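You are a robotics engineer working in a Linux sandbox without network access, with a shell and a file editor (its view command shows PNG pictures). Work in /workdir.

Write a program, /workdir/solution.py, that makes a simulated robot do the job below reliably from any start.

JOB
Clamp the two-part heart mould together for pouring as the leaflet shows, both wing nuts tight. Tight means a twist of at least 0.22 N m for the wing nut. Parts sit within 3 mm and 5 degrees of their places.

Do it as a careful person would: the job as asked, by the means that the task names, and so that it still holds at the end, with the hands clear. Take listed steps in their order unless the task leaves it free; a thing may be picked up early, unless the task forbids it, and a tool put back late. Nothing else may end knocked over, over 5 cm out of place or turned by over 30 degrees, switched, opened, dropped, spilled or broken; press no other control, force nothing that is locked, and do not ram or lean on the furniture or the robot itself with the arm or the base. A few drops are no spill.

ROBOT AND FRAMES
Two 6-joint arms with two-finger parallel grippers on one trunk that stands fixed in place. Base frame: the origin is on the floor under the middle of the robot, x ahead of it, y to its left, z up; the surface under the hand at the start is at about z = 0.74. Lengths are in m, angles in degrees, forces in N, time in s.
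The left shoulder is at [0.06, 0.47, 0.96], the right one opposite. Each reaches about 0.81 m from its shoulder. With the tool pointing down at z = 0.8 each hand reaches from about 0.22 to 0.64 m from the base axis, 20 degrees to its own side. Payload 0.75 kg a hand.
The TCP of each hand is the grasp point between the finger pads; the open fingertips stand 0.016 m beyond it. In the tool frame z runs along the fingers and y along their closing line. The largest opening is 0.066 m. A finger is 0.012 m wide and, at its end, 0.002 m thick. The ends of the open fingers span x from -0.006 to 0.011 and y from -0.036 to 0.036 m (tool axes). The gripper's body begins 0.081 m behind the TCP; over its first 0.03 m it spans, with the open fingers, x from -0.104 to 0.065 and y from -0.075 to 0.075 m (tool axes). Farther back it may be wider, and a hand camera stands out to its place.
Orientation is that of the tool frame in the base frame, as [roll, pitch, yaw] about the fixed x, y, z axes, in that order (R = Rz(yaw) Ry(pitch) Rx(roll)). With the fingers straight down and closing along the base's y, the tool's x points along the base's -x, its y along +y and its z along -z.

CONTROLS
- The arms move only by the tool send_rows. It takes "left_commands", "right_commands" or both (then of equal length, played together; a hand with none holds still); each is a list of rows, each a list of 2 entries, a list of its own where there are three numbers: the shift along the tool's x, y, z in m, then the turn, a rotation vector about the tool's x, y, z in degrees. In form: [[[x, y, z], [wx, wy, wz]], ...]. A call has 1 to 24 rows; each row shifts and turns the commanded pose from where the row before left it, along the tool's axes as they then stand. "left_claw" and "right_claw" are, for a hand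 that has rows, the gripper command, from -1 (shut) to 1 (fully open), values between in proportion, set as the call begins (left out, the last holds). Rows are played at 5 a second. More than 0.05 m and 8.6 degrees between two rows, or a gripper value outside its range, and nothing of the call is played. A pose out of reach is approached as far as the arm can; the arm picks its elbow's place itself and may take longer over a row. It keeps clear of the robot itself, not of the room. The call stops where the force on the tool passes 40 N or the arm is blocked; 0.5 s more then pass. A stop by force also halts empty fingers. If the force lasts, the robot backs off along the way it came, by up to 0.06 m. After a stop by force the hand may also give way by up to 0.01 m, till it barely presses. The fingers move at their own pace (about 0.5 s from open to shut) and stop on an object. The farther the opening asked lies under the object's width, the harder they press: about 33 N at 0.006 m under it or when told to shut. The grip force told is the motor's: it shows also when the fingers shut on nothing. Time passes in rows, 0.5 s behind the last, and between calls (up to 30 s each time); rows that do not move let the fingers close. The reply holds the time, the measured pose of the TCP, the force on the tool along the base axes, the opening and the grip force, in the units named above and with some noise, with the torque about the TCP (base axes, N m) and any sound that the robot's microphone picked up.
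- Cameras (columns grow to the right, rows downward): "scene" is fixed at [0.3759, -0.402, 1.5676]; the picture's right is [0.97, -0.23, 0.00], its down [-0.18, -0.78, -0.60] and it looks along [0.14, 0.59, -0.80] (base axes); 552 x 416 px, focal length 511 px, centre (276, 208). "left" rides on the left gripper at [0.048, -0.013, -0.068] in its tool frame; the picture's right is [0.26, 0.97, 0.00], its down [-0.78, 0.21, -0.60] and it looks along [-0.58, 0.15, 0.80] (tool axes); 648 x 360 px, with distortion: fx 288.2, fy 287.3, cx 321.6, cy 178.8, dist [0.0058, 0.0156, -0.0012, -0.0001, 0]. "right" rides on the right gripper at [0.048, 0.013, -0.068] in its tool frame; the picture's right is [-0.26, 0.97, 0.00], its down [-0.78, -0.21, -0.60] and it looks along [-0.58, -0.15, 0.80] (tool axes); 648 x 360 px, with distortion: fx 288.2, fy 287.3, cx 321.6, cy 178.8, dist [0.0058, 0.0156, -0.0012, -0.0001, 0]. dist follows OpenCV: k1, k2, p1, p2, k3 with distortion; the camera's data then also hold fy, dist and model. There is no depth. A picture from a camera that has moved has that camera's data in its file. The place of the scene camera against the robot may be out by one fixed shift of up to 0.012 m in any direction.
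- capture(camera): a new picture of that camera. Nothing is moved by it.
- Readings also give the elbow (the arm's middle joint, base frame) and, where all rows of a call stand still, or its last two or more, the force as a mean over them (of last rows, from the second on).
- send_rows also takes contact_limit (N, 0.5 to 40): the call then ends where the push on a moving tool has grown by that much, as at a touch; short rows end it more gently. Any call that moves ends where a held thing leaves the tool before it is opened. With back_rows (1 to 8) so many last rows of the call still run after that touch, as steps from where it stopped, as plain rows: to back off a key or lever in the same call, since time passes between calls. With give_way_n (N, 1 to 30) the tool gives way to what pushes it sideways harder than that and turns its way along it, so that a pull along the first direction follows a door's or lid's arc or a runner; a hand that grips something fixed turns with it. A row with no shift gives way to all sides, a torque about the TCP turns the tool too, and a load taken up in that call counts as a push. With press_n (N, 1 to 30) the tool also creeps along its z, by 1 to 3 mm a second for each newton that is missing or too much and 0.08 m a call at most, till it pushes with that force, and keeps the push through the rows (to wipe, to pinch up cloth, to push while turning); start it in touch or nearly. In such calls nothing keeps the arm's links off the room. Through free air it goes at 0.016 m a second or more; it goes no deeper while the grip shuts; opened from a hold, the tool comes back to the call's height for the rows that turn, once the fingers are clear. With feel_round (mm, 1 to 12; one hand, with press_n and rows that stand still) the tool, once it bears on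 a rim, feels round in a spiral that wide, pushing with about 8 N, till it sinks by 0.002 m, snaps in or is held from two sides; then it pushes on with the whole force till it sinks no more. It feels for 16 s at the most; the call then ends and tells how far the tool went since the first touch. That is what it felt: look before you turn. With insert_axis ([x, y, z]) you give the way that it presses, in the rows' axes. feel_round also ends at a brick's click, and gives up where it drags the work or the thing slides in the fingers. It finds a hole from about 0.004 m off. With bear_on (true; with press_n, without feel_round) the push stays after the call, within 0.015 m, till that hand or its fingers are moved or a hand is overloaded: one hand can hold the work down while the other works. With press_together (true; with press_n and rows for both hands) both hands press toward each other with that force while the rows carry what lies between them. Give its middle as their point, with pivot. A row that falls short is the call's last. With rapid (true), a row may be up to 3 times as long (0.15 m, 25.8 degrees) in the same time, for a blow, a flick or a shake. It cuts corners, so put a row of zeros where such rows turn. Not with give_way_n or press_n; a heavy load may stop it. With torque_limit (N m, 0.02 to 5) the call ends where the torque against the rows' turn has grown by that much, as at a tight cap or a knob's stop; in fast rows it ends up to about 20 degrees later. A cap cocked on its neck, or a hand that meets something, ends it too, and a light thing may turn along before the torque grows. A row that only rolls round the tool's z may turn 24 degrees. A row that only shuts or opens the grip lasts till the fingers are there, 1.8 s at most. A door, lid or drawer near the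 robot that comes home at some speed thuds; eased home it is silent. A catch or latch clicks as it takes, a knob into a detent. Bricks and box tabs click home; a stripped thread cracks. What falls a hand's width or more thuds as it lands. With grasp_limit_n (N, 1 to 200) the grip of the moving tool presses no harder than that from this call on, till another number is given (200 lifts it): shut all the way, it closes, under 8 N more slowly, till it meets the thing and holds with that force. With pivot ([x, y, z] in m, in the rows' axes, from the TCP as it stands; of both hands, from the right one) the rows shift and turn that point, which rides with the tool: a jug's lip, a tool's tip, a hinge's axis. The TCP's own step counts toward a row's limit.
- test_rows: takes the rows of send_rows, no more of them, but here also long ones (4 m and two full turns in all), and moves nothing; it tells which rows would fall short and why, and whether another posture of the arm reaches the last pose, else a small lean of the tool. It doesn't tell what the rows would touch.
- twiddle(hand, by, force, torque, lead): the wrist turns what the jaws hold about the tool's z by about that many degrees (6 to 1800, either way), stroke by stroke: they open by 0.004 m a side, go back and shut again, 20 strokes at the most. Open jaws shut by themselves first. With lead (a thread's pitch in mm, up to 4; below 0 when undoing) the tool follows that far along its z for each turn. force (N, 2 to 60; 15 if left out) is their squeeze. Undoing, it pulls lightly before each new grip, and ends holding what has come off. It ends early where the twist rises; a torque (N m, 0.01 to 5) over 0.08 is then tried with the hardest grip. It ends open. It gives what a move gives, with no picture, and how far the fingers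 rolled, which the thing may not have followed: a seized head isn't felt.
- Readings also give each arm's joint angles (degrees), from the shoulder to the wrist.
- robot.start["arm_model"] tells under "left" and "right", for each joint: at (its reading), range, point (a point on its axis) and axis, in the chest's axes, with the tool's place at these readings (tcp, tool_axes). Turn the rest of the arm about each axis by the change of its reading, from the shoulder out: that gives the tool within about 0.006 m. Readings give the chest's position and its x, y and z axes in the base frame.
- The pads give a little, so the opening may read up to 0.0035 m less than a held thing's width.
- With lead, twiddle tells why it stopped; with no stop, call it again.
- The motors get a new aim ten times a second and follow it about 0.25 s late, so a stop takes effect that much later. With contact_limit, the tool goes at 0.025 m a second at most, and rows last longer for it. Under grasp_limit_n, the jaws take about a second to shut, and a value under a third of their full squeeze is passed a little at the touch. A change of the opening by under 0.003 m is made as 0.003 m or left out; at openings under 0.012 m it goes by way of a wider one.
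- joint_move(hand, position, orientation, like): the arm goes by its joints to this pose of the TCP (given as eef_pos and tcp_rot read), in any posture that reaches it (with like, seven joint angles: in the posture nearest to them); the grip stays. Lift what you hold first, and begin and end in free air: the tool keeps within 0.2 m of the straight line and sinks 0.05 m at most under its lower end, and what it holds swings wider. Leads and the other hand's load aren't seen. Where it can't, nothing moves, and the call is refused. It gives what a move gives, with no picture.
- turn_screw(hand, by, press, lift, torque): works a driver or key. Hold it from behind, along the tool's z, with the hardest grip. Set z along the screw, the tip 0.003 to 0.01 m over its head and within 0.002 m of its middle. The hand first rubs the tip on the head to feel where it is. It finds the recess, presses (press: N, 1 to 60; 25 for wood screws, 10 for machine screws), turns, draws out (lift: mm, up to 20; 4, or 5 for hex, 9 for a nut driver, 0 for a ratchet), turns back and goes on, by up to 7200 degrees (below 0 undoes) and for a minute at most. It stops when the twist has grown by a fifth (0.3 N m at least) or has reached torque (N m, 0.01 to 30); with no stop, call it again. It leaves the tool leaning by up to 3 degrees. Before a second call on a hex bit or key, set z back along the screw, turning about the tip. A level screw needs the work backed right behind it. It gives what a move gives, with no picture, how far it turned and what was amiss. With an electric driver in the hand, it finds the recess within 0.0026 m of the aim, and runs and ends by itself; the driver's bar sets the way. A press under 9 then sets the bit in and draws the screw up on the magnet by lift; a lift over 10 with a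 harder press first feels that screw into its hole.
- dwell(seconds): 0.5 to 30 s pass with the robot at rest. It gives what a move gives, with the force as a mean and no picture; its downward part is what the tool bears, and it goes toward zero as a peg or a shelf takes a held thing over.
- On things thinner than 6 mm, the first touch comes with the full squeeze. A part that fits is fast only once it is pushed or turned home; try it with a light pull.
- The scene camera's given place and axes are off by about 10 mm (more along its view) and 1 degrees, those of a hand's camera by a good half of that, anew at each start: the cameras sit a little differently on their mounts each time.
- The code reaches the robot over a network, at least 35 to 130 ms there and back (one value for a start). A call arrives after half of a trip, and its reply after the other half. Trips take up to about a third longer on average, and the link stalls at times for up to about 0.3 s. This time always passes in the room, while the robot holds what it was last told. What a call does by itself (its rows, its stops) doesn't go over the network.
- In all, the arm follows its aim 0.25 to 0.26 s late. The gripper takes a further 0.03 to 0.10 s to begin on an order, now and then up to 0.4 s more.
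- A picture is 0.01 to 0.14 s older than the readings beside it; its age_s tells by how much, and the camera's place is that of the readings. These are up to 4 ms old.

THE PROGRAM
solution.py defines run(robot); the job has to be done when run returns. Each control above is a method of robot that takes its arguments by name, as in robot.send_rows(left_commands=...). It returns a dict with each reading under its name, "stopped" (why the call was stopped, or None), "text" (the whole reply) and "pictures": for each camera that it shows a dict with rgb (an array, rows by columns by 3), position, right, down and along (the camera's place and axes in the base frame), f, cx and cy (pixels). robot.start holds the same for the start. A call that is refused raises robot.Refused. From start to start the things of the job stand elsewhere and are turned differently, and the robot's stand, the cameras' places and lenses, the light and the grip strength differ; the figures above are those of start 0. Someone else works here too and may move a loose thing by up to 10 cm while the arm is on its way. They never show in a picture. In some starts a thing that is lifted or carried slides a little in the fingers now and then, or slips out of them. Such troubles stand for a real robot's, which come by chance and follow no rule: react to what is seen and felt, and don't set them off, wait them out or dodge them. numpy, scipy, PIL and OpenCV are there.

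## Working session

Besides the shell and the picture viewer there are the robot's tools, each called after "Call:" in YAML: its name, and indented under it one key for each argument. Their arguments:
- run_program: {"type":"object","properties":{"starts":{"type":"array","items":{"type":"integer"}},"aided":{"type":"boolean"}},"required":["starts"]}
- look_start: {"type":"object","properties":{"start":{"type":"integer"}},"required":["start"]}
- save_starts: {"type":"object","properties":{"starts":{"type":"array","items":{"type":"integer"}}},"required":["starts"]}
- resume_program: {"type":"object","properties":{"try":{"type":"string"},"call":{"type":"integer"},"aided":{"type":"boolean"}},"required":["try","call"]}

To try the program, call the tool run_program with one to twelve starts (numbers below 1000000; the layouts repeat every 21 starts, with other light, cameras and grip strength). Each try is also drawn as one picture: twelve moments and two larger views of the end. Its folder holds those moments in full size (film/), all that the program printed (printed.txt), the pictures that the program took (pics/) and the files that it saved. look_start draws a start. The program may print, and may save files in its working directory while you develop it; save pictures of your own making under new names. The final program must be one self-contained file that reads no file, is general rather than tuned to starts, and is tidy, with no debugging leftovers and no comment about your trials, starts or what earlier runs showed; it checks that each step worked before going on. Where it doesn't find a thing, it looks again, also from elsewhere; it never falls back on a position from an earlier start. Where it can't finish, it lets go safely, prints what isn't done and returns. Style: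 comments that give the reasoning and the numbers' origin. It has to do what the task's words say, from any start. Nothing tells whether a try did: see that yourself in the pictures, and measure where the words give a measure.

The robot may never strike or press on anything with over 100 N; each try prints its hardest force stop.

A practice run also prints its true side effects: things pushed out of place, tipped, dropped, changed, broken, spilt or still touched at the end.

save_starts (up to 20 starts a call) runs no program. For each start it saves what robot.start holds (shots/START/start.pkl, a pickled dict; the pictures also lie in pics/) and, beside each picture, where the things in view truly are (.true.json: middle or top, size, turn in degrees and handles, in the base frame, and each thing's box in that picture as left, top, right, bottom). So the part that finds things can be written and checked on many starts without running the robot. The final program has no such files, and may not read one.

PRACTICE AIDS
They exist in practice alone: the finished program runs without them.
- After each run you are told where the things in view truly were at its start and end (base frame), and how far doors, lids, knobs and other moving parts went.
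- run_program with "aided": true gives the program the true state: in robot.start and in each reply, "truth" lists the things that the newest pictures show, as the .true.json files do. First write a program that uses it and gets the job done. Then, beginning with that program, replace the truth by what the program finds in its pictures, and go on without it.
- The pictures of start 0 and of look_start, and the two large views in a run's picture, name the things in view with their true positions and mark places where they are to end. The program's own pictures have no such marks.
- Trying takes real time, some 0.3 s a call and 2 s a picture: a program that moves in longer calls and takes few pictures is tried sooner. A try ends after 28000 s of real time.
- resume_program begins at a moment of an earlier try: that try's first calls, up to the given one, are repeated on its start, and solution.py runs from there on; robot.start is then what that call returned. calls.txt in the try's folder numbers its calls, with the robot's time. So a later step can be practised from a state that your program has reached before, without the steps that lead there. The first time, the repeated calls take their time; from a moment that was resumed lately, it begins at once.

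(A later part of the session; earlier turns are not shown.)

```bash
cd /workdir/dev; cat src/d_world.py
```

```text
# ---------------------------------------------------------------- what is known of the world

class Seat:
    """A part's place: on which other part, where on it (mm), from what height it is guided, and with how much play."""

    def __init__(self, layer, host, x, z, entry, play, length=0):
        self.layer, self.host, self.pose = layer, host, shift(x * MM, 0, z * MM)
        self.entry, self.play, self.length = entry * MM, play, length * MM


SEATS = {
    "pink": Seat(0, "base", 0, 12, 5, 0.5, 59),
    "pin 1": Seat(0, "pink", -PIN_HOLE, 3, 11, 0.2), "pin 2": Seat(0, "pink", PIN_HOLE, 3, 11, 0.2),
    "blue": Seat(1, "pink", 0, 20, 17, 0.7, PIN_HOLE),
    "bar": Seat(2, "base", 0, 50, 19, 0.5, STUD),
    # A loose nut sinks nearly 4 mm onto its stud, until the threads meet.
    "nut 1": Seat(3, "base", -STUD, 65.35, 4, 0.2), "nut 2": Seat(3, "base", STUD, 65.35, 4, 0.2),
    "funnel": Seat(4, "bar", 0, -10.1, 18, 0.8)}
BAR_TOP, PITCH = 58 * MM, 1.25 * MM


def spread(mm, degrees):
    """Variances of a shift and a turn, from their deviations (one or three numbers each)."""
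    return np.r_[np.broadcast_to(mm, 3) * MM, rad(np.broadcast_to(degrees, 3))] ** 2


def kind_of(name):
    return name.split()[0]


def shape_of(name):
    return SHAPES[kind_of(name)]


def resting(kind, tilt, height=0.0):
    """A part tilted about its x, with its middle over the origin and its lowest point at a height."""
    shape, T = SHAPES[kind], turn(0, rad(tilt))
    return shift(0, -(T[1, :3] @ shape.middle), height - apply(T, shape.corners)[:, 2].min()) @ T


# The ways in which a part can lie: as it is used, on its side, or upside down.
RESTS = {kind: [resting(kind, tilt) for tilt in tilts] for kind, tilts in dict(
    base=[0], pink=[0], blue=[0], bar=[0], block=[0], pin=[0, 90], nut=[90, 0, 117, 180], funnel=[0, 65, 180]).items()}
AREA = dict(base=17500e-6, pink=6600e-6, blue=6600e-6, bar=8200e-6, block=7500e-6, pin=80e-6, nut=350e-6, funnel=1800e-6)  # from above
LOOK_ALIKE = dict(tan=["brown"], brown=["tan", "orange"], orange=["brown"], brass=["orange"])
ROUND, SOFT, SLABS = ("pin", "funnel"), ("pink", "blue"), ("base", "pink", "blue", "bar", "block")
PINS, NUTS = ("pin 1", "pin 2"), ("nut 1", "nut 2")
THINGS = ("base", "pink", "blue", "bar", "block", "funnel") + PINS + NUTS + ("rest",)
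WORK_AREA = np.array([[0.16, -0.52], [0.80, 0.60]])
CELL, MAP_CORNER, MAP_SIZE = 0.002, np.array([0.0, -0.7]), (480, 700)  # maps of the table: rows along x, columns along y
PADS = np.array([3.2, 0, 11]) * MM  # where a held part sits in the tool's frame

# The readings are off by a constant of each joint, a misplaced shoulder and a misplaced camera.
# What those don't explain (SLACK) changes as the arm moves. All are deviations measured over many postures.
JOINT_ERROR = rad([0.5, 0.3, 0.35, 1.8, 1.5, 2.5]) ** 2
SHOULDER_ERROR, MOUNT_ERROR, SLACK = spread([4, 3, 2], 0.3), spread(6, 0.45), spread(0.35, 0.13)
ON_TABLE, SHOVED = spread([40, 40, 0.2], [0.15, 0.15, 15]), spread([6, 6, 0.3], [0.3, 0.3, 7])
LEANING = spread([0, 0, 5], [6, 6, 0])
SLIPPED, ASKEW, SPUN = spread([3, 0.2, 3], [0.5, 7, 0.5]), spread(3, 5), spread(0, [0, 0, 25])
SWUNG, PROUD = spread([1.5, 0.2, 2], [0.5, 18, 0.5]), spread([1.5, 1.5, 6], 1)  # a pin in the fingers, and at its hole
# How well the pads fix a thing, in the tool's axes. Round edges fix it less well than flat sides.
GRIPPED = {None: spread([1, 0.15, 0.4], [0.4, 1, 0.25]), "pin": spread([0.4, 0.1, 0.4], [0.5, 2.5, 0.5]),
           "nut": spread([0.8, 0.6, 0.8], [4, 5, 4]), "funnel": spread([1, 0.2, 0.6], [1, 2.5, 1])}


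class World:
    """One Kalman filter over the errors of both arms and the poses of all things.

    Each node has a pose in its parent's frame (the table, a hand or another thing) and six errors.
    A sighting of a known thing thus also corrects the arm that carries the camera.
    """

    def __init__(self, shoulders, mounts):
        names = [f"{hand}{part}" for hand in HANDS for part in (" shoulder", " joints", "", " camera")] + list(THINGS)
        self.slot = {name: slice(6 * k, 6 * k + 6) for k, name in enumerate(names)}
        self.P = np.zeros((6 * len(names),) * 2)
        self.parent, self.pose = {}, {}
        self.q, self.offsets = {h: np.zeros(6) for h in HANDS}, {h: np.zeros(6) for h in HANDS}
        self.opening, self.table_colour = dict.fromkeys(HANDS, 0.066), dict.fromkeys(HANDS)
        self.calibrated = []
        self.watched = None  # the thing being worked on, which is likelier than the others to have moved
        self.doubted = []  # (kind, place) where a closer look has not shown a thing; twice rules the place out
        self.shunned = []  # (hand, joint angles) of postures that have led to trouble
        self.misses, self.last = dict.fromkeys(THINGS, 0), {}  # pictures that lacked a thing; where a lost one was
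        self.proof = dict.fromkeys(THINGS, 0.0)  # how well the best picture has borne each thing out
        self.views, self.bare, self.clutter = [], np.zeros(MAP_SIZE, bool), np.zeros(MAP_SIZE, np.float32)
        for hand in HANDS:
            self.put(hand + " shoulder", None, shoulders[hand], SHOULDER_ERROR)
            self.put(hand + " joints", hand + " shoulder", np.eye(4), JOINT_ERROR)
            self.put(hand, hand + " joints", np.eye(4), SLACK)
            self.put(hand + " camera", hand, mounts[hand], MOUNT_ERROR)

    def put(self, name, parent, pose, variances):
        self.parent[name], self.pose[name] = parent, pose
        self.P[self.slot[name]] = self.P[:, self.slot[name]] = 0
        self.loosen(name, variances)

    def disturbance(self, name, variances):
        """Covariance of a shift and a turn.

        A held thing turns about the pads. As a nut turns, it rolls on the table, or sinks on its stud.
        """
        A, variances = np.eye(6), variances * np.ones(6)
        if name in THINGS and self.parent[name] in HANDS:
            A[:3, 3:] = np.cross(np.eye(3), self.pose[name][:3, 3] - PADS).T
        A[2, 5] += self.on_stud(name) * PITCH / (2 * np.pi)
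        roll = np.r_[0, 0, 0, self.pose[name][:2, 2], 0] * (name in NUTS and self.parent[name] is None)
        return A * variances @ A.T + 4 * variances[5] * np.outer(roll, roll)

    def loosen(self, name, variances):
        self.P[self.slot[name], self.slot[name]] += self.disturbance(name, variances)

    def forget(self, name):
        """What sits on a forgotten thing comes back with it."""
        self.last[name], self.misses[name], self.proof[name] = self.where(name), 0, 0.0
        del self.parent[name], self.pose[name]

    def doubt(self, name):
        """Forget a thing that may never have been where it seemed."""
        if self.knows(name):
            self.forget(name)
        if name in self.last:
            self.doubted.append((kind_of(name), self.last[name][:2, 3]))

    def knows(self, name):
        return name is None or name in self.pose and self.knows(self.parent[name])

    def things(self):
        return [name for name in THINGS if self.knows(name)]

    def held(self, hand):
        return next((name for name in THINGS if self.parent.get(name) == hand), None)

    def stack(self):
        """The slabs of the mould so far, from the bottom up."""
        return ["base"] + [name for name in ("pink", "blue", "bar") if self.parent.get(name) == SEATS[name].host]

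    def state(self):
        return dict(self.parent), dict(self.pose), dict(self.offsets), self.P.copy()

    def restore(self, state):
        self.parent, self.pose, self.offsets, self.P = map(copy.copy, state)

    def on_stud(self, name):
        return name in NUTS and self.parent.get(name) == "base"

    def shape(self, name):
        """The silicone halves give by 2 mm in a grip."""
        return shape_of(name).squeezed(53.9 * MM) if name in SOFT and self.parent[name] in HANDS else shape_of(name)

    def locate(self, name):
        """Pose in the base frame, and how the errors move it (as a twist about the frame's origin)."""
        if name is None:
            return np.eye(4), np.zeros((6, len(self.P)))
        T, J = self.locate(self.parent[name])
        if name.endswith("joints"):
            hand = name.split()[0]
            q = self.q[hand] + self.offsets[hand]
            tool, shoulder = T @ forward(q), T[:3, 3]
            arm = T @ turn(2, q[0])
            elbow, wrist = arm @ turn(1, q[1] + KNEE) @ shift(z=UPPER), tool @ shift(z=-HAND) @ turn(2, -q[5])
            axes = np.array([arm[:3, 2], arm[:3, 1], arm[:3, 1], (arm @ turn(1, q[1] + q[2]))[:3, 2], wrist[:3, 1], wrist[:3, 2]])
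            J[:, self.slot[name]] = np.c_[np.cross([shoulder, shoulder, elbow[:3, 3]] + [wrist[:3, 3]] * 3, axes), axes].T
            return tool, J
        R, T = T[:3, :3], T @ self.pose[name]
        J[:, self.slot[name]] = np.block([[R, np.cross(T[:3, 3], R.T).T], [np.zeros((3, 3)), R]])
        return T, J

    def where(self, name):
        return self.locate(name)[0]

    def relative(self, viewer, name):
        """A node's pose in another's frame, and how the errors nudge it."""
        (A, JA), (B, JB) = self.locate(viewer), self.locate(name)
        J = JB - JA
        return inv(A) @ B, np.vstack([A[:3, :3].T @ (J[:3] + np.cross(J[3:].T, B[:3, 3]).T), A[:3, :3].T @ J[3:]])

    def attach(self, name, parent):
        """Let a thing move with another parent from now on, where it is."""
        pose, J = self.relative(parent, name)
        F = np.eye(len(self.P))
        F[self.slot[name]] = J
        self.P, self.parent[name], self.pose[name] = F @ self.P @ F.T, parent, pose

    def clamp(self, name, hand):
        """The shut pads have centred a thing between them and turned it flush with them. A nut's wing tips stick as they are."""
        self.attach(name, hand)
        R = self.pose[name][:3, :3]
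        across = {"nut": np.eye(3)[1], **dict.fromkeys(ROUND, [0, 1, 0] - R[1, 2] * R[:, 2])}.get(kind_of(name), R[:, 1])
        axis = np.cross(across / np.linalg.norm(across), [0, np.sign(across[1]), 0])
        flush = twist(np.r_[PADS, axis / np.sinc(np.arcsin(np.linalg.norm(axis)) / np.pi)]) @ shift(*-PADS) @ self.pose[name]
        flush[1, 3] = 0
        index = np.arange(len(self.P))[self.slot[name]][[1, 3, 5]]
        self.pose[name], self.P[index], self.P[:, index] = flush, 0, 0
        self.loosen(name, GRIPPED.get(kind_of(name), GRIPPED[None]))

    def moved(self, hand, q):
        keep, slot = np.exp(-np.linalg.norm(q - self.q[hand]) / 0.4), self.slot[hand]
        self.q[hand], self.pose[hand] = q, twist(untwist(self.pose[hand]) * keep)
        self.P[slot] *= keep
        self.P[:, slot] *= keep
        self.loosen(hand, SLACK * (1 - keep**2))

    def joints_for(self, hand, tool):
        """The joint readings at which the tool truly has these poses, and the wrist's reach there."""
        q, reach = inverse(inv(self.pose[hand + " shoulder"]) @ tool @ inv(self.pose[hand]))
        return q - self.offsets[hand], reach

    def tool_at(self, hand, q):
        return self.pose[hand + " shoulder"] @ forward(q + self.offsets[hand]) @ self.pose[hand]

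    def fuse(self, camera, name, sighting, floor):
        """Iterated Kalman update. `floor` is the error of a sighting that no number of edges averages out."""
        soften = np.linalg.inv(np.eye(6) + sighting.information @ floor)
        information, pull = soften @ sighting.information, soften @ sighting.pull
        poses, offsets, x = dict(self.pose), dict(self.offsets), np.zeros(len(self.P))
        for _ in range(3):
            pose, J = self.relative(camera, name)
            gain = self.P @ J.T @ np.linalg.inv(np.eye(6) + information @ J @ self.P @ J.T)
            x = gain @ (pull + information @ (difference(sighting.pose, pose) + J @ x))
            self.pose = {n: nudged(T, x[self.slot[n]]) for n, T in poses.items()}
            self.offsets = {h: offsets[h] + x[self.slot[h + " joints"]] for h in HANDS}
        self.P -= gain @ information @ J @ self.P
        self.P = (self.P + self.P.T) / 2

    # ------------------------------------------------------------ looking

    def see(self, hand, data, survey=False):
        """Update everything that a picture shows and search it for what is missing. Gives the names of what it shows."""
        picture, camera = Picture(data, self.table_colour[hand]), hand + " camera"
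        self.table_colour[hand] = picture.table_colour
        self.picture, picture.sightings = picture, {}  #D
        if not self.held(hand):
            self.calibrate(picture, hand)
        picture.hide_fingers(inv(self.pose[camera]), self.opening[hand])
        self.follow_mould(picture, camera)
        shown = [name for name in self.things() if shape_of(name).colour and self.knows(name) and self.follow(picture, camera, name)]
        shown += [name for name in THINGS[:-1] if name not in self.pose and self.discover(picture, camera, name)]
        if survey:
            # A poor fit may be a look-alike, so the search for a better one goes on.
            shown += [name for name in THINGS[:-1] if 0 < self.proof[name] < 0.8 and self.parent[name] is None
                      and self.discover(picture, camera, name)]
            self.views.append((hand, self.q[hand], picture))
            picture.keep_only("table")
        return shown

    def chart(self):
        """Map the unknown things: wherever the survey's pictures show neither bare table nor a known thing."""
        in_view = np.zeros(MAP_SIZE, bool)
        for hand, q, picture in self.views:
            eye, bare = inv(self.tool_at(hand, q) @ self.pose[hand + " camera"]), (picture.colours["table"] > 0.5).astype(np.uint8)
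            known = np.zeros_like(bare)
            for name in self.things():
                for V, _ in shape_of(name).pieces:
                    picture.paint(known, apply(eye @ self.where(name), V), 1)
            cells = np.moveaxis(np.indices(MAP_SIZE), 0, -1) * CELL + MAP_CORNER
            points = apply(eye, np.dstack([cells, np.full(MAP_SIZE, TABLE)]))
            pixels = picture.project(points)
            seen = (picture.sample(picture.clear, pixels) > 0.99) & (points[..., 2] > 0)
            self.bare |= seen & (picture.sample(bare | cv2.dilate(known, np.ones((7, 7))), pixels) > 0)
            in_view |= seen
        # Specks of paint are no obstacle. The rest is taken as 40 mm high at its edge, and as steep as the leaflet.
        taken = cv2.morphologyEx((~self.bare).astype(np.uint8), cv2.MORPH_OPEN, np.ones((5, 5)))
        inside = cv2.distanceTransform(taken, cv2.DIST_L2, 5) * CELL
        in_view[:round(0.22 / CELL)] = False
        self.clutter = (taken * np.minimum(0.04 + 1.8 * inside * in_view, 0.28)).astype(np.float32)
        self.clutter[:round(0.18 / CELL)] = 0.1  # the robot's own platform

    def sight(self, picture, camera, name, shape, upset=None):
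        """The best fit of a node within what is known of its pose, widened by an upset: (thing, further variances)."""
        expected, J = self.relative(camera, name)
        pixel = np.linalg.norm(expected[:3, 3]) / picture.f[0]
        floor = np.diag(spread(0.2 * pixel / MM, 0.12))
        doubt = J @ self.P @ J.T + floor
        if upset:
            doubt += J[:, self.slot[upset[0]]] @ self.disturbance(*upset) @ J[:, self.slot[upset[0]]].T
        others = self.neighbours(camera, name) if name in THINGS else ()
        root = np.linalg.cholesky(doubt)
        blur = (np.linalg.norm(root[:3]) + shape.radius * np.linalg.norm(root[3:])) / pixel / 3
        start, rng = expected, np.random.default_rng(0)
        while blur > 0.8:  # narrow the search down, from blurred colour maps to sharp ones
            tries = nudged(start, np.vstack([np.zeros(6), rng.normal(size=(500, 6)) @ root.T]))
            start = tries[outline_scores(picture, shape, tries, np.clip(round(blur), 1, 6), others).argmax()]
            root, blur = root / 3, blur / 3
        sighting = Sighting(picture, shape, expected, doubt, others, start)
        if upset:  # that search may overshoot a small slip
            sighting = max(sighting, Sighting(picture, shape, expected, doubt, others, reaches=(5, 3, 2)), key=lambda s: s.hits)
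        sighting.floor = floor
        return sighting

    def neighbours(self, camera, name):
        """The things that may hide a part of this one."""
        eye, out = inv(self.where(camera)), []
        middle = apply(eye @ self.where(name), shape_of(name).middle[None])[0]
        for other in self.things():
            if other != name and shape_of(other).colour:
                T = eye @ self.where(other)
                centre = apply(T, shape_of(other).middle[None])[0]
                nearest = middle * np.clip(centre @ middle / (middle @ middle), 0, 1)
                if np.linalg.norm(centre - nearest) < shape_of(name).radius + shape_of(other).radius:
                    # A pin shows down to the floor of its heart.
                    out.append((self.shape(other), T @ shift(z=-6 * MM * (name in PINS and other == "pink"))))
        return out

    def calibrate(self, picture, hand):
        """The fingers in the picture tell where the camera sits on the hand."""
        case = hand, round(self.opening[hand], 2)
        if self.calibrated.count(case) >= 3:  # more pictures at one opening would tell nothing new
            return
        sighting = self.sight(picture, hand + " camera", hand, finger_edges(self.opening[hand]))
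        if sighting.support > 0.7 and sighting.surprise < 40:
            self.calibrated.append(case)
            self.fuse(hand + " camera", hand, sighting, sighting.floor)

    def framed(self, picture, camera, name):
        middle = apply(self.relative(camera, name)[0], shape_of(name).middle[None])[0]
        margin = (shape_of(name).radius + 0.02) / max(middle[2], 0.01) * picture.f
        return middle[2] > 0.03 and (np.abs(picture.project(middle) - picture.centre) < picture.centre + margin).all()

    def follow_mould(self, picture, camera):
        """A push moves the whole mould. Where it fits badly, each of its slabs may tell how far, and all of them judge that."""
        slabs = [name for name in self.stack() if self.knows(name) and self.framed(picture, camera, name)]

        def agreement():
            sightings = [self.sight(picture, camera, name, shape_of(name)) for name in slabs]
            return sum(s.hits for s in sightings), sum(s.count for s in sightings)

        hits, count = agreement()
        if hits < 0.4 * count:
            enough, before, best = 1.7 * hits + 45, self.state(), self.state()  # more than a single edge could give
            for name in slabs:
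                sighting = self.sight(picture, camera, name, shape_of(name), ("base", SHOVED))
                if sighting.trusted():
                    self.loosen("base", SHOVED)
                    self.fuse(camera, name, sighting, sighting.floor)
                    hits, count = agreement()
                    if hits > max(enough, 0.5 * count):
                        enough, best = hits, self.state()
                        note("  shoved", name, round(hits), count)  #D
                    self.restore(before)
            self.restore(best)

    def follow(self, picture, camera, name):
        shape, parent, watched = self.shape(name), self.parent[name], name == self.watched
        if not self.framed(picture, camera, name):
            return False
        sighting = other = self.sight(picture, camera, name, shape)
        if sighting.support < (0.9 if watched else 0.6) or sighting.surprise > 30:
            # Beside the place where it is expected, try one that a push or a slip may have left it in.
            in_hand, at_seat = (SWUNG, PROUD) if name in PINS else (SLIPPED, SPUN if self.on_stud(name) else ASKEW)
            upset = in_hand if parent in HANDS else at_seat if parent else SHOVED
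            other = self.sight(picture, camera, name, shape, (name, upset))
            better = other.hits > (1.12 if watched and upset is not PROUD else 1.4) * sighting.hits + 6 or sighting.surprise > 30
            if better and other.trusted() and (watched or other.support > 0.75 and other.in_view > 0.5):
                sighting = other
                self.loosen(name, upset)
                note("  upset", name)  #D
        picture.sightings[name] = sighting  #D
        absent = sighting.count > 30 and sighting.in_view > 0.35 and max(sighting.support, other.support) < 0.3
        if sighting.trusted():
            if watched or sighting.support > 0.6:
                self.fuse(camera, name, sighting, sighting.floor)
            self.misses[name], self.proof[name] = 0, max(self.proof[name], sighting.score())
        elif (parent is None or name in PINS and parent not in HANDS) and absent:
            self.misses[name] += 1
            if self.misses[name] == 2:
                self.forget(name)
        return sighting.trusted()

    def perches(self, name):
        """The free places on other things where this one fits: (that thing, pose on it, variances)."""
        places, snug = [], spread([0.5, 0.5, 0.3], 1)
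        if name in PINS:  # the holes at either end of the block
            places += [("block", shift(x * MM, 0, 8 * MM), snug) for x in (-45, -5, 5, 45)]
        if name in NUTS and name in self.last:  # anywhere along its stud
            places += [("base", SEATS[name].pose @ shift(z=z * MM) @ turn(2, rad(yaw)), spread([0.4, 0.4, 1.5], [4 * (z > 0)] * 2 + [9]))
                       for z, yaw in grid([3, 0, -3, -6], np.arange(0, 180, 20))]
        elif name in SEATS and name in self.last:
            places += [(SEATS[name].host, SEATS[name].pose, snug)]
        taken = [self.where(other)[:3, 3] for other in self.things() if kind_of(other) == kind_of(name)]
        places = [(place, (self.where(place[0]) @ place[1])[:3, 3]) for place in places if self.knows(place[0])]
        # An empty hole can pass for a pin seen end on, so a lost thing is only sought on perches near where it was.
        return [place for place, point in places if all(np.linalg.norm(point - other) > 0.02 for other in taken)
                and (name not in self.last or np.linalg.norm(point[:2] - self.last[name][:2, 3]) < 0.12)]

    def patches(self, picture, camera, colour):
        """Size in pixels and line of sight of each patch of a colour that no known thing explains."""
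        eye, mask = self.where(camera), (picture.colours[colour] * picture.clear > 0.55).astype(np.uint8)
        for other in self.things():
            if shape_of(other).colour in (colour, *LOOK_ALIKE.get(colour, ())):
                for V, _ in shape_of(other).pieces:
                    picture.paint(mask, apply(inv(eye) @ self.where(other), V), 0)
        _, _, stats, centres = cv2.connectedComponentsWithStats(cv2.morphologyEx(mask, cv2.MORPH_CLOSE, np.ones((3, 3))))
        rays = np.c_[(centres - picture.centre) / picture.f, np.ones(len(centres))] @ eye[:3, :3].T
        return [(area, ray) for area, ray in zip(stats[1:, cv2.CC_STAT_AREA], rays[1:]) if ray[2] < -0.3 and area > 20]

    def floors(self, name, eye, ray):
        """Heights over the table of what a thing on this line of sight may lie on. Only one that has been moved leaves its own."""
        if name in self.stack()[1:]:
            return [dict(pink=12, blue=32, bar=50)[name] * MM]
        heights = [12 * MM * (name == "bar")]
        if name in self.last:
            heights += [0.0] * (name == "bar")
            for other in filter(self.knows, SLABS):
                T, V = self.where(other), shape_of(other).pieces[0][0]
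                top = apply(T, V)[:, 2].max()
                point = apply(inv(T), (eye + (top - eye[2]) / ray[2] * ray)[None])[0]
                if (np.abs(point[:2]) < V[:, :2].max(0) + 0.01).all():
                    heights += [top - TABLE] + [top - TABLE - 6 * MM] * (other == "pink")  # in a heart
        return heights

    def ruled_out(self, name, place):
        """Where a loose thing isn't sought. The leaflet, which is clutter on the map, has pictures of all parts, and a nut at a stud isn't loose."""
        studs = [(self.where("base") @ SEATS[nut].pose)[:2, 3] for nut in NUTS if name in NUTS and self.knows("base")]
        return ((place < WORK_AREA[0]).any() or (place > WORK_AREA[1]).any() or any(np.linalg.norm(place - stud) < 0.011 for stud in studs)
                or name in self.last and place[0] > 0.22 and self.clutter[tuple(((place - MAP_CORNER) / CELL).astype(int))] > 0.05
                or sum(kind == kind_of(name) and np.linalg.norm(place - other) < 0.03 for kind, other in self.doubted) > 1)

    def lying(self, picture, camera, name):
        """The likeliest ways in which a thing may lie at the unexplained patches of its colour."""
        kind, shape, eye, guesses = kind_of(name), shape_of(name), self.where(camera), []
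        for area, ray in self.patches(picture, camera, shape.colour):
            for floor, rest in itertools.product(self.floors(name, eye[:3, 3], ray), RESTS[kind]):
                upright = rest[2, 2] ** 2 > 0.99
                height = apply(rest, shape.middle[None])[0, 2] * (1 + (upright and kind == "pin"))  # only a pin's top has its colour
                depth = (TABLE + floor + height - eye[2, 3]) / ray[2]
                place, pixel = (eye[:3, 3] + depth * ray)[:2], depth / picture.f[0]
                if not 0.3 < area * pixel**2 / AREA[kind] < 3.5 or self.ruled_out(name, place):
                    continue
                blur = np.clip(round(AREA[kind] ** 0.5 / pixel / 13), 1, 6)
                places = place + grid(*[[0, -1, 1, -2, 2, -3, 3]] * 2) * 1.3 * blur * pixel
                for yaw in [0] if upright and kind in ROUND else np.arange(0, 180 if upright else 360, 7.5 if upright else 15):
                    poses = on_table(*places.T, rad(yaw)) @ raised(rest, floor)
                    scores = outline_scores(picture, shape, inv(eye) @ poses, blur, against=None if floor else "table")
                    guesses.append((scores.max() * (1 if rest is RESTS[kind][0] else 0.85), floor, poses[scores.argmax()]))
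        # What has fallen onto something may lean on it.
        return [(None, pose, ON_TABLE / [64, 64, 1, 1, 1, 9] + LEANING * (name in self.last and (floor > 0 or name == "bar")))
                for score, floor, pose in sorted(guesses, key=lambda guess: -guess[0])[:4] if score > 0.2]

    def discover(self, picture, camera, name):
        """Search a picture for a thing. The base is sought by the slab on top of it."""
        best, before, face = None, self.state(), self.stack()[-1] if name == "base" else name
        for parent, pose, variances in self.perches(name) + self.lying(picture, camera, face):
            if face != name:
                pose, variances = raised(pose, TABLE - pose[2, 3]), ON_TABLE / [64, 64, 1, 1, 1, 9]
            if name in SLABS and name in self.last and (self.where(parent) @ pose)[:3, 0] @ self.last[name][:3, 0] < 0:
                pose = pose @ HALF_TURN  # so that what sits on it stays at the same end
            self.put(name, parent, pose, variances)
            sighting = self.sight(picture, camera, face, shape_of(face))
            usual = parent or abs(pose[2, 2] - RESTS[kind_of(name)][0][2, 2]) < 0.1
            score = sighting.score() + 0.05 * bool(parent) - 0.12 * (not usual)
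            enough = best[0] if best else max(0.55, self.proof[name] + 0.1)
            if sighting.trusted() and sighting.in_view > (0.35 if parent else 0.7) and score > enough:
                best = score, sighting, parent, pose, variances
        self.restore(before)
        if best is None or best[2] and best[1].support < (0.6 if name in NUTS else 0.72):
            return False
        self.proof[name], sighting, parent, pose, variances = best
        self.put(name, parent, pose, variances if parent else np.maximum(variances, ON_TABLE))
        self.fuse(camera, face, sighting, sighting.floor)
        picture.sightings[face] = sighting  #D
        note("  found", name, round(self.proof[name], 2), self.where(name)[:3, 3].round(3))  #D
        if name == "bar" and name not in self.last:
            self.put("rest", name, shift(z=-12 * MM), spread(0.1, 0.1))
            self.attach("rest", None)
        return True
```

```bash
cd /workdir/dev; cat src/a_geom.py src/b_models.py
```

```text
import contextlib
import copy
import itertools

import cv2
import numpy as np
from scipy.spatial import ConvexHull
from scipy.spatial.transform import Rotation

rad, deg = np.radians, np.degrees
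MM = 0.001
TABLE = 0.74
HANDS = ("left", "right")


def grid(*axes):
    return np.array(list(itertools.product(*axes)), float)


# ---------------------------------------------------------------- frames
# A pose is a 4 x 4 matrix. Most helpers also take stacks of poses.

def turn(axis, angle):
    """Turn about the x, y or z axis (0, 1, 2) by an angle in radians."""
    T = np.tile(np.eye(4), np.shape(angle) + (1, 1))
    i, j = (axis + 1) % 3, (axis + 2) % 3
    T[..., i, i] = T[..., j, j] = np.cos(angle)
    T[..., j, i] = np.sin(angle)
    T[..., i, j] = -np.sin(angle)
    return T


def shift(x=0.0, y=0.0, z=0.0):
    T = np.tile(np.eye(4), np.broadcast(x, y, z).shape + (1, 1))
    T[..., 0, 3], T[..., 1, 3], T[..., 2, 3] = x, y, z
    return T


def frame(position, R):
    T = shift(*position)
    T[:3, :3] = R
    return T


def inv(T):
    out = np.zeros_like(T)
    out[..., :3, :3] = T[..., :3, :3].swapaxes(-1, -2)
    out[..., :3, 3:] = -out[..., :3, :3] @ T[..., :3, 3:]
    out[..., 3, 3] = 1
    return out


def apply(T, points):
    return points @ T[..., :3, :3].swapaxes(-1, -2) + T[..., None, :3, 3]


def twist(v):
    """Pose from a shift and a rotation vector."""
    return frame(v[:3], cv2.Rodrigues(np.array(v[3:], float))[0])


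def untwist(T):
    return np.r_[T[:3, 3], Rotation.from_matrix(T[:3, :3]).as_rotvec()]


def raised(T, dz):
    return shift(z=dz) @ T


def on_table(x, y, yaw):
    return shift(x, y, TABLE) @ turn(2, yaw)


def pointing_down(x, y, z, yaw, pitch=0):
    return shift(x, y, z) @ turn(2, rad(yaw)) @ turn(1, np.pi - rad(pitch))


HALF_TURN = turn(2, np.pi)


# ---------------------------------------------------------------- arm kinematics
# Link lengths as robot.start["arm_model"] gives them: an upper arm of 0.3 m with the elbow 0.06 m
# to its side, a forearm of 0.3 m, and three wrist axes that meet 0.2 m behind the TCP.

UPPER, KNEE, FORE, HAND = np.hypot(0.3, 0.06), np.arctan2(0.06, 0.3), 0.3, 0.1998


def forward(q):
    """Tool pose in the shoulder's frame."""
    elbow = turn(2, q[..., 0]) @ turn(1, q[..., 1] + KNEE) @ shift(z=UPPER)
    wrist = elbow @ turn(1, q[..., 2] - KNEE) @ shift(z=FORE)
    return wrist @ turn(2, q[..., 3]) @ turn(1, q[..., 4]) @ turn(2, q[..., 5]) @ shift(z=HAND)


def inverse(T):
    """Joint angles (elbow up, wrist bent down) and the wrist's distance from the shoulder."""
    W = T[..., :3, 3] - T[..., :3, 2] * HAND
    d = np.linalg.norm(W, axis=-1)
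    q0 = np.arctan2(W[..., 1], W[..., 0])
    slope = np.arctan2(np.hypot(W[..., 0], W[..., 1]), W[..., 2])
    q1 = slope - KNEE - np.arccos(np.clip((UPPER**2 + d * d - FORE**2) / (2 * UPPER * d), -1, 1))
    q2 = slope - q1 + np.arccos(np.clip((FORE**2 + d * d - UPPER**2) / (2 * FORE * d), -1, 1))
    M = turn(1, -q1 - q2) @ turn(2, -q0) @ T
    q3 = np.arctan2(M[..., 1, 2], M[..., 0, 2])
    q5 = np.arctan2(M[..., 2, 1], -M[..., 2, 0])
    return np.stack([q0, q1, q2, q3, np.arccos(np.clip(M[..., 2, 2], -1, 1)), q5], -1), d


def friction_band(q, payload):
    """Middle and half width of the band of (command - reading) in which each joint stands still.

    The middle is the sag of the soft joints under the links' weight, the width is their friction,
    which grows with that load. Masses and gains are fitted to the joints' readings in free motion.
    """
    waist = turn(2, q[0])
    elbow = (waist @ turn(1, q[1] + KNEE))[:3, 2] * UPPER
    fore = waist @ turn(1, q[1] + q[2])
    wrist = elbow + fore[:3, 2] * FORE
    rolled = fore @ turn(2, q[3])
    along = (rolled @ turn(1, q[4]))[:3, 2]
    masses = [(0.8, elbow * 0.65), (0.32, elbow + (wrist - elbow) * 0.35),
              (0.41, elbow + (wrist - elbow) * 0.8), (0.71, wrist + along * 0.1), (payload, wrist + along * 0.22)]
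    axes = [(np.zeros(3), waist[:3, 1], 0), (elbow, waist[:3, 1], 1), (wrist, fore[:3, 2], 3), (wrist, rolled[:3, 1], 3)]
    load = np.zeros(6)
    for j, (point, axis, first) in enumerate(axes, 1):
        load[j] = sum(np.cross(c - point, [0, 0, -9.81 * m]) @ axis for m, c in masses[first:])
    middle = -load * rad([0, 0.145, 0.17, 1.6, 0.8, 0])
    half = rad([0.12, 0.25, 0.2, 0.12, 0.25, 0.12]) + np.abs(load) * rad([0, 0.075, 0.07, 0, 0, 0])
    return middle, half


# ---------------------------------------------------------------- shapes
# Sizes are in mm, measured from close pictures of the parts. A part's origin is the middle of its
# underside, x runs along its length and z up, as it sits in the finished mould.

# An edge ends the part's colour, leads into the dark, or is any contrast. Polished steel is grey only
# on the faces that mirror the room above, so the edges of a MIRROR piece are those of these faces.
OUTLINE, HOLE, SHEEN, MIRROR = range(4)


def ring(r, z, x=0.0):
    a = np.arange(24) * np.pi / 12
    r *= 1.006  # so that the polygon's sides straddle the circle
    return np.c_[x + r * np.cos(a), r * np.sin(a), np.full(24, z)]


def lathe(profile, x=0.0):
    return np.vstack([ring(r, z, x) for r, z in profile])


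def rounded(length, width, r, z):
    corners = [np.c_[sx * (length / 2 - r) + r * np.cos(a), sy * (width / 2 - r) + r * np.sin(a), np.full(4, z)]
               for k, (sx, sy) in enumerate([(1, 1), (-1, 1), (-1, -1), (1, -1)])
               for a in [(k + np.linspace(0, 1, 4)) * np.pi / 2]]
    return np.vstack(corners)


def slab(length, width, r, bottom, top):
    return np.vstack([rounded(length, width, r, bottom), rounded(length, width, r, top)])


def creases(V):
    """The edges of a convex piece, each run both ways: start, end, and the normals of the faces to its left and right."""
    hull, edges = ConvexHull(V), []
    for corners, neighbours, normal in zip(hull.simplices, hull.neighbors, hull.equations[:, :3]):
        for k, other in enumerate(hull.equations[neighbours, :3]):
            a, b, c = V[np.roll(corners, -k - 1)]
            if normal @ other < 0.9999:
                edges.append([a, b, normal, other] if np.cross(b - a, c - a) @ normal > 0 else [b, a, normal, other])
    return np.swapaxes(edges, 0, 1)


class Shape:
    """Convex pieces, each with the kind of edge its outline makes, and further lines that show."""

    def __init__(self, colour, pieces, lines=(), middle=0.0):
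        self.colour = colour
        self.pieces = [(V * MM, kind) for V, kind in pieces]
        self.lines = [(V * MM, kind, np.cos(rad(within))) for V, kind, within in lines]
        self.faces = [np.unique(ConvexHull(V).equations.round(7), axis=0) for V, _ in self.pieces]
        self.creases = {k: creases(V) for k, (V, kind) in enumerate(self.pieces) if kind == MIRROR}
        self.corners = np.vstack([part[0] for part in self.pieces + self.lines])
        self.middle = np.array([0, 0, middle * MM])
        self.radius = np.linalg.norm(self.corners - self.middle, axis=1).max()

    def squeezed(self, width):
        """The same shape, pressed together along y."""
        other, scale = copy.copy(self), [1, width / np.ptp(self.corners[:, 1]), 1]
        other.pieces, other.lines = ([(V * scale, *rest) for V, *rest in parts] for parts in (self.pieces, self.lines))
        return other


def loop(points):
    return np.vstack([points, points[:1]])


def hole(r, z, x=0.0, within=75):
    """The rim of a hole, which shows from within so many degrees of straight above."""
    return loop(ring(r, z, x))[::-1], HOLE, within


def wing(side):
    edge = [(6.7, 2.6), (11.1, 3.3), (19.2, 11.9), (18.8, 18), (16.9, 20.6), (13.9, 21.2), (10.5, 19.8), (5.9, 9.8)]
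    return np.array([(side * x, y, z) for x, z in edge for y in (-1.7, 1.7)])


STUD, STUD_TOP, PIN_HOLE = 78, 69, 31  # studs and pin holes lie this far either side of the middle
FENCE = [grid(s * np.array(xs), ys, [12, 17]) for s in (-1, 1)
         for xs, ys in [([60, 63], [-32, 32]), ([30, 60], [29, 32]), ([30, 60], [-29, -32])]]
SHAPES = {
    # The plate's sides mirror the table, so only its top face is an outline.
    "base": Shape("grey", [(V, None) for V in [slab(194, 90, 0.3, 0, 12)] + FENCE]
                  + [(lathe([(3.8, 12), (3.8, STUD_TOP - 1), (2.9, STUD_TOP)], s * STUD), SHEEN) for s in (-1, 1)],
                  [(loop(rounded(194, 90, 0.3, 12)), OUTLINE, 90)], middle=12),
    # The pin holes begin on the floor of the hearts, 6 mm under the top.
    "pink": Shape("pink", [(slab(118, 56, 3.5, 0, 20), OUTLINE)], [hole(3.14, 14, s * PIN_HOLE, 45) for s in (-1, 1)], 10),
    "blue": Shape("blue", [(slab(118, 56, 3.4, 0, 18), OUTLINE)],
                  [hole(3.64, 18, s * PIN_HOLE) for s in (-1, 1)] + [hole(6.27, 18)], 9),
    "bar": Shape("brown", [(slab(188, 44, 6.5, 0, 8), OUTLINE)], [hole(4.63, 8, s * STUD) for s in (-1, 1)] + [hole(7.08, 8)], 4),
    "block": Shape("tan", [(slab(150, 50, 4.4, 0, 20), OUTLINE)], middle=10),
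    "rest": Shape(None, [(slab(130, 60, 1, 0, 12), None)], middle=6),
    "pin": Shape("brass", [(lathe([(2, 0), (3, 1), (3, 33), (2, 34)]), OUTLINE)], [(loop(ring(2, 34)), SHEEN, 80)], 17),
    "nut": Shape("grey", [(V, MIRROR) for V in (lathe([(8.3, 0), (6.85, 9.25)]), wing(-1), wing(1))], middle=10),
    "funnel": Shape("orange", [(lathe([(6.5, 15), (24, 40), (24, 50)]), OUTLINE), (lathe([(5.5, 0), (5.5, 15)]), OUTLINE)],
                    [hole(21.8, 50), hole(3.8, 12.5, within=24)], 30),
}


def finger(points, side, opening):
    """Points of one finger, given from its pad outward, in the tool's frame (mm)."""
    return np.array(points, float) * [1, side, 1] + [0, side * opening / 2 / MM, 0]


# Measured from the hand cameras' pictures: the wedge of a finger, and the shelf it stands on.
FINGER_TIP = [(8.2, 0, 16.5), (-1.8, 0, 16.5), (8.2, 2, 16.5), (-1.8, 2, 16.5)]
FINGER_ROOT = [(-22, 5.5, -39.5), (-22, 20, -39.5), (16.3, 19.7, -24.5), (19, 4, -30), (-26, 6, -50), (20, 6, -50), (20, 28, -45)]
FINGER_SHELF = [(19, 6, -33), (19, 150, -33), (-10, 6, -45), (-10, 150, -45), (25, 6, -52), (25, 150, -52)]


def finger_edges(opening):
    """The three straight edges of each finger that stand out in the hand's own picture."""
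    front, back, outer = np.array(FINGER_TIP[:3])
    edges = [(front, back), (back, np.array(FINGER_ROOT[0])), (np.array(FINGER_ROOT[2]), outer)]
    ends = [(a + 0.12 * (b - a), a + 0.88 * (b - a)) for a, b in edges]
    return Shape("dark", [], [(finger(e, side, opening)[::side], OUTLINE, 180) for e in ends for side in (-1, 1)])
```

```bash
cd /workdir/dev; sed -n 55,100p src/e_plan.py; cat f.sh; cat tr.sh; ./tr.sh 042
```

```text
def bulk(kind):
    """Points on the box round a part, no more than 15 mm apart."""
    low, high = SHAPES[kind].corners.min(0), SHAPES[kind].corners.max(0)
    return grid(*[np.linspace(a, b, int((b - a) / 0.015) + 2) for a, b in zip(low, high)])


def strain(world, hand, tools):
    """Cost of the arm's posture; infinite where it is out of reach or near a joint's end.

    Close to full stretch the tool's height wanders by millimetres, and with the wrist nearly
    straight its first and last joints swing wildly.
    """
    q, reach = world.joints_for(hand, tools)
    _, shoulder, elbow, roll, bend, spin = np.moveaxis(deg(q), -1, 0)
    possible = ((reach < 0.597) & (shoulder < 66) & (elbow < 155) & (np.abs(roll) < 105)
                & (bend > 14) & (bend < 121) & (np.abs(spin) < 167))
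    excess = [(reach - 0.54) / 0.025, np.abs(roll) / 70, (35 - bend) / 15, (bend - 105) / 15, (np.abs(spin) - 150) / 15]
    shunned = sum(8 * np.exp(-(np.abs(q - other).max(-1) / rad(15)) ** 2) for h, other in world.shunned if h == hand)
    return np.where(possible, sum(np.maximum(x, 0) ** 2 for x in excess) + shunned, np.inf)


def lean(tools):
    return deg(np.arccos(np.clip(-tools[..., 2, 2], -1, 1)))


def effort(world, relief, hand, tools, opening):
    """Cost of working at these tool poses, with the ways in and out: straight up, and back along the fingers."""
    cost = strain(world, hand, tools) + (lean(tools) / 28) ** 2
    for away in (lambda T: raised(T, 0.04), lambda T: T @ shift(z=-0.05)):
        ok = np.isfinite(cost)
        cost[ok] += 0.2 * strain(world, hand, away(tools[ok]))
    for back in (0, 0.015, 0.03):
        for part in np.array_split(np.flatnonzero(np.isfinite(cost)), len(cost) // 5000 + 1):
            cost[part] += np.where(relief.gap(tools[part] @ shift(z=-back), opening) < -0.2 * MM, np.inf, 0)
    return cost


# ---------------------------------------------------------------- grasps

def grasp(point, angle, depth, flip):
    """Tool pose in a part's frame, closing along its y, with `point` `depth` mm behind the fingertips.

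    The tool leans `angle` degrees from the part's z, and `flip` chooses the camera's side.
    """
    return shift(*np.array(point) * MM) @ turn(1, np.pi + rad(angle)) @ turn(2, np.pi * flip) @ shift(-PADS[0], 0, (depth - 16.5) * MM)

#!/bin/bash
awk -v a=$2 -v b=$3 '$1>=a&&$1<=b' /workdir/runs/$1/out.txt | grep -v -E "travel|  align" | cut -c1-${4:-170}
#!/bin/bash
for d in /workdir/runs/$1_start*; do echo "## $(basename $d)"; grep -E "TROUBLE|END|Error|UNFIN|passed|heard" $d/out.txt | cut -c1-90 | sed 's/TROUBLE//' | tr '\n' ';' | tr -s ' '; echo; done
## 042_start63
 183 pin 1 does not go in;1041 END t=1111.4 real=2501;
## 042_start64
 36 pink slipped out; 733 END t=857.8 real=2021;
## 042_start65
 364 nut 1 does not show; 812 END t=912.9 real=2280;
## 042_start66
 876 END t=948.4 real=2186;
## 042_start68
 779 END t=898.0 real=2145;
## 042_start69
 687 END t=846.6 real=2074;
## 042_start71
 617 funnel does not show; 722 END t=814.7 real=2069;
## 042_start73
 158 blue does not show; 696 END t=839.2 real=2006;
## 042_start74
 305 blue does not go in; 909 END t=1005.5 real=2283;
## 042_start76
 193 pink does not go in; 236 joint_move was refused: it found no way there; nothing moved; 394 pink does not go in; 681 blue does not go in; 865 pin 1 is out of reach;1015 UNFINISHED can't find pin 1;1016 END t=942.7 real=1962;
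## 042_start79
 300 bar slipped out; 851 END t=983.7 real=2285;
## 042_start83
 29 pink does not show; 41 pink is not where it was; 767 END t=881.6 real=2105;
```

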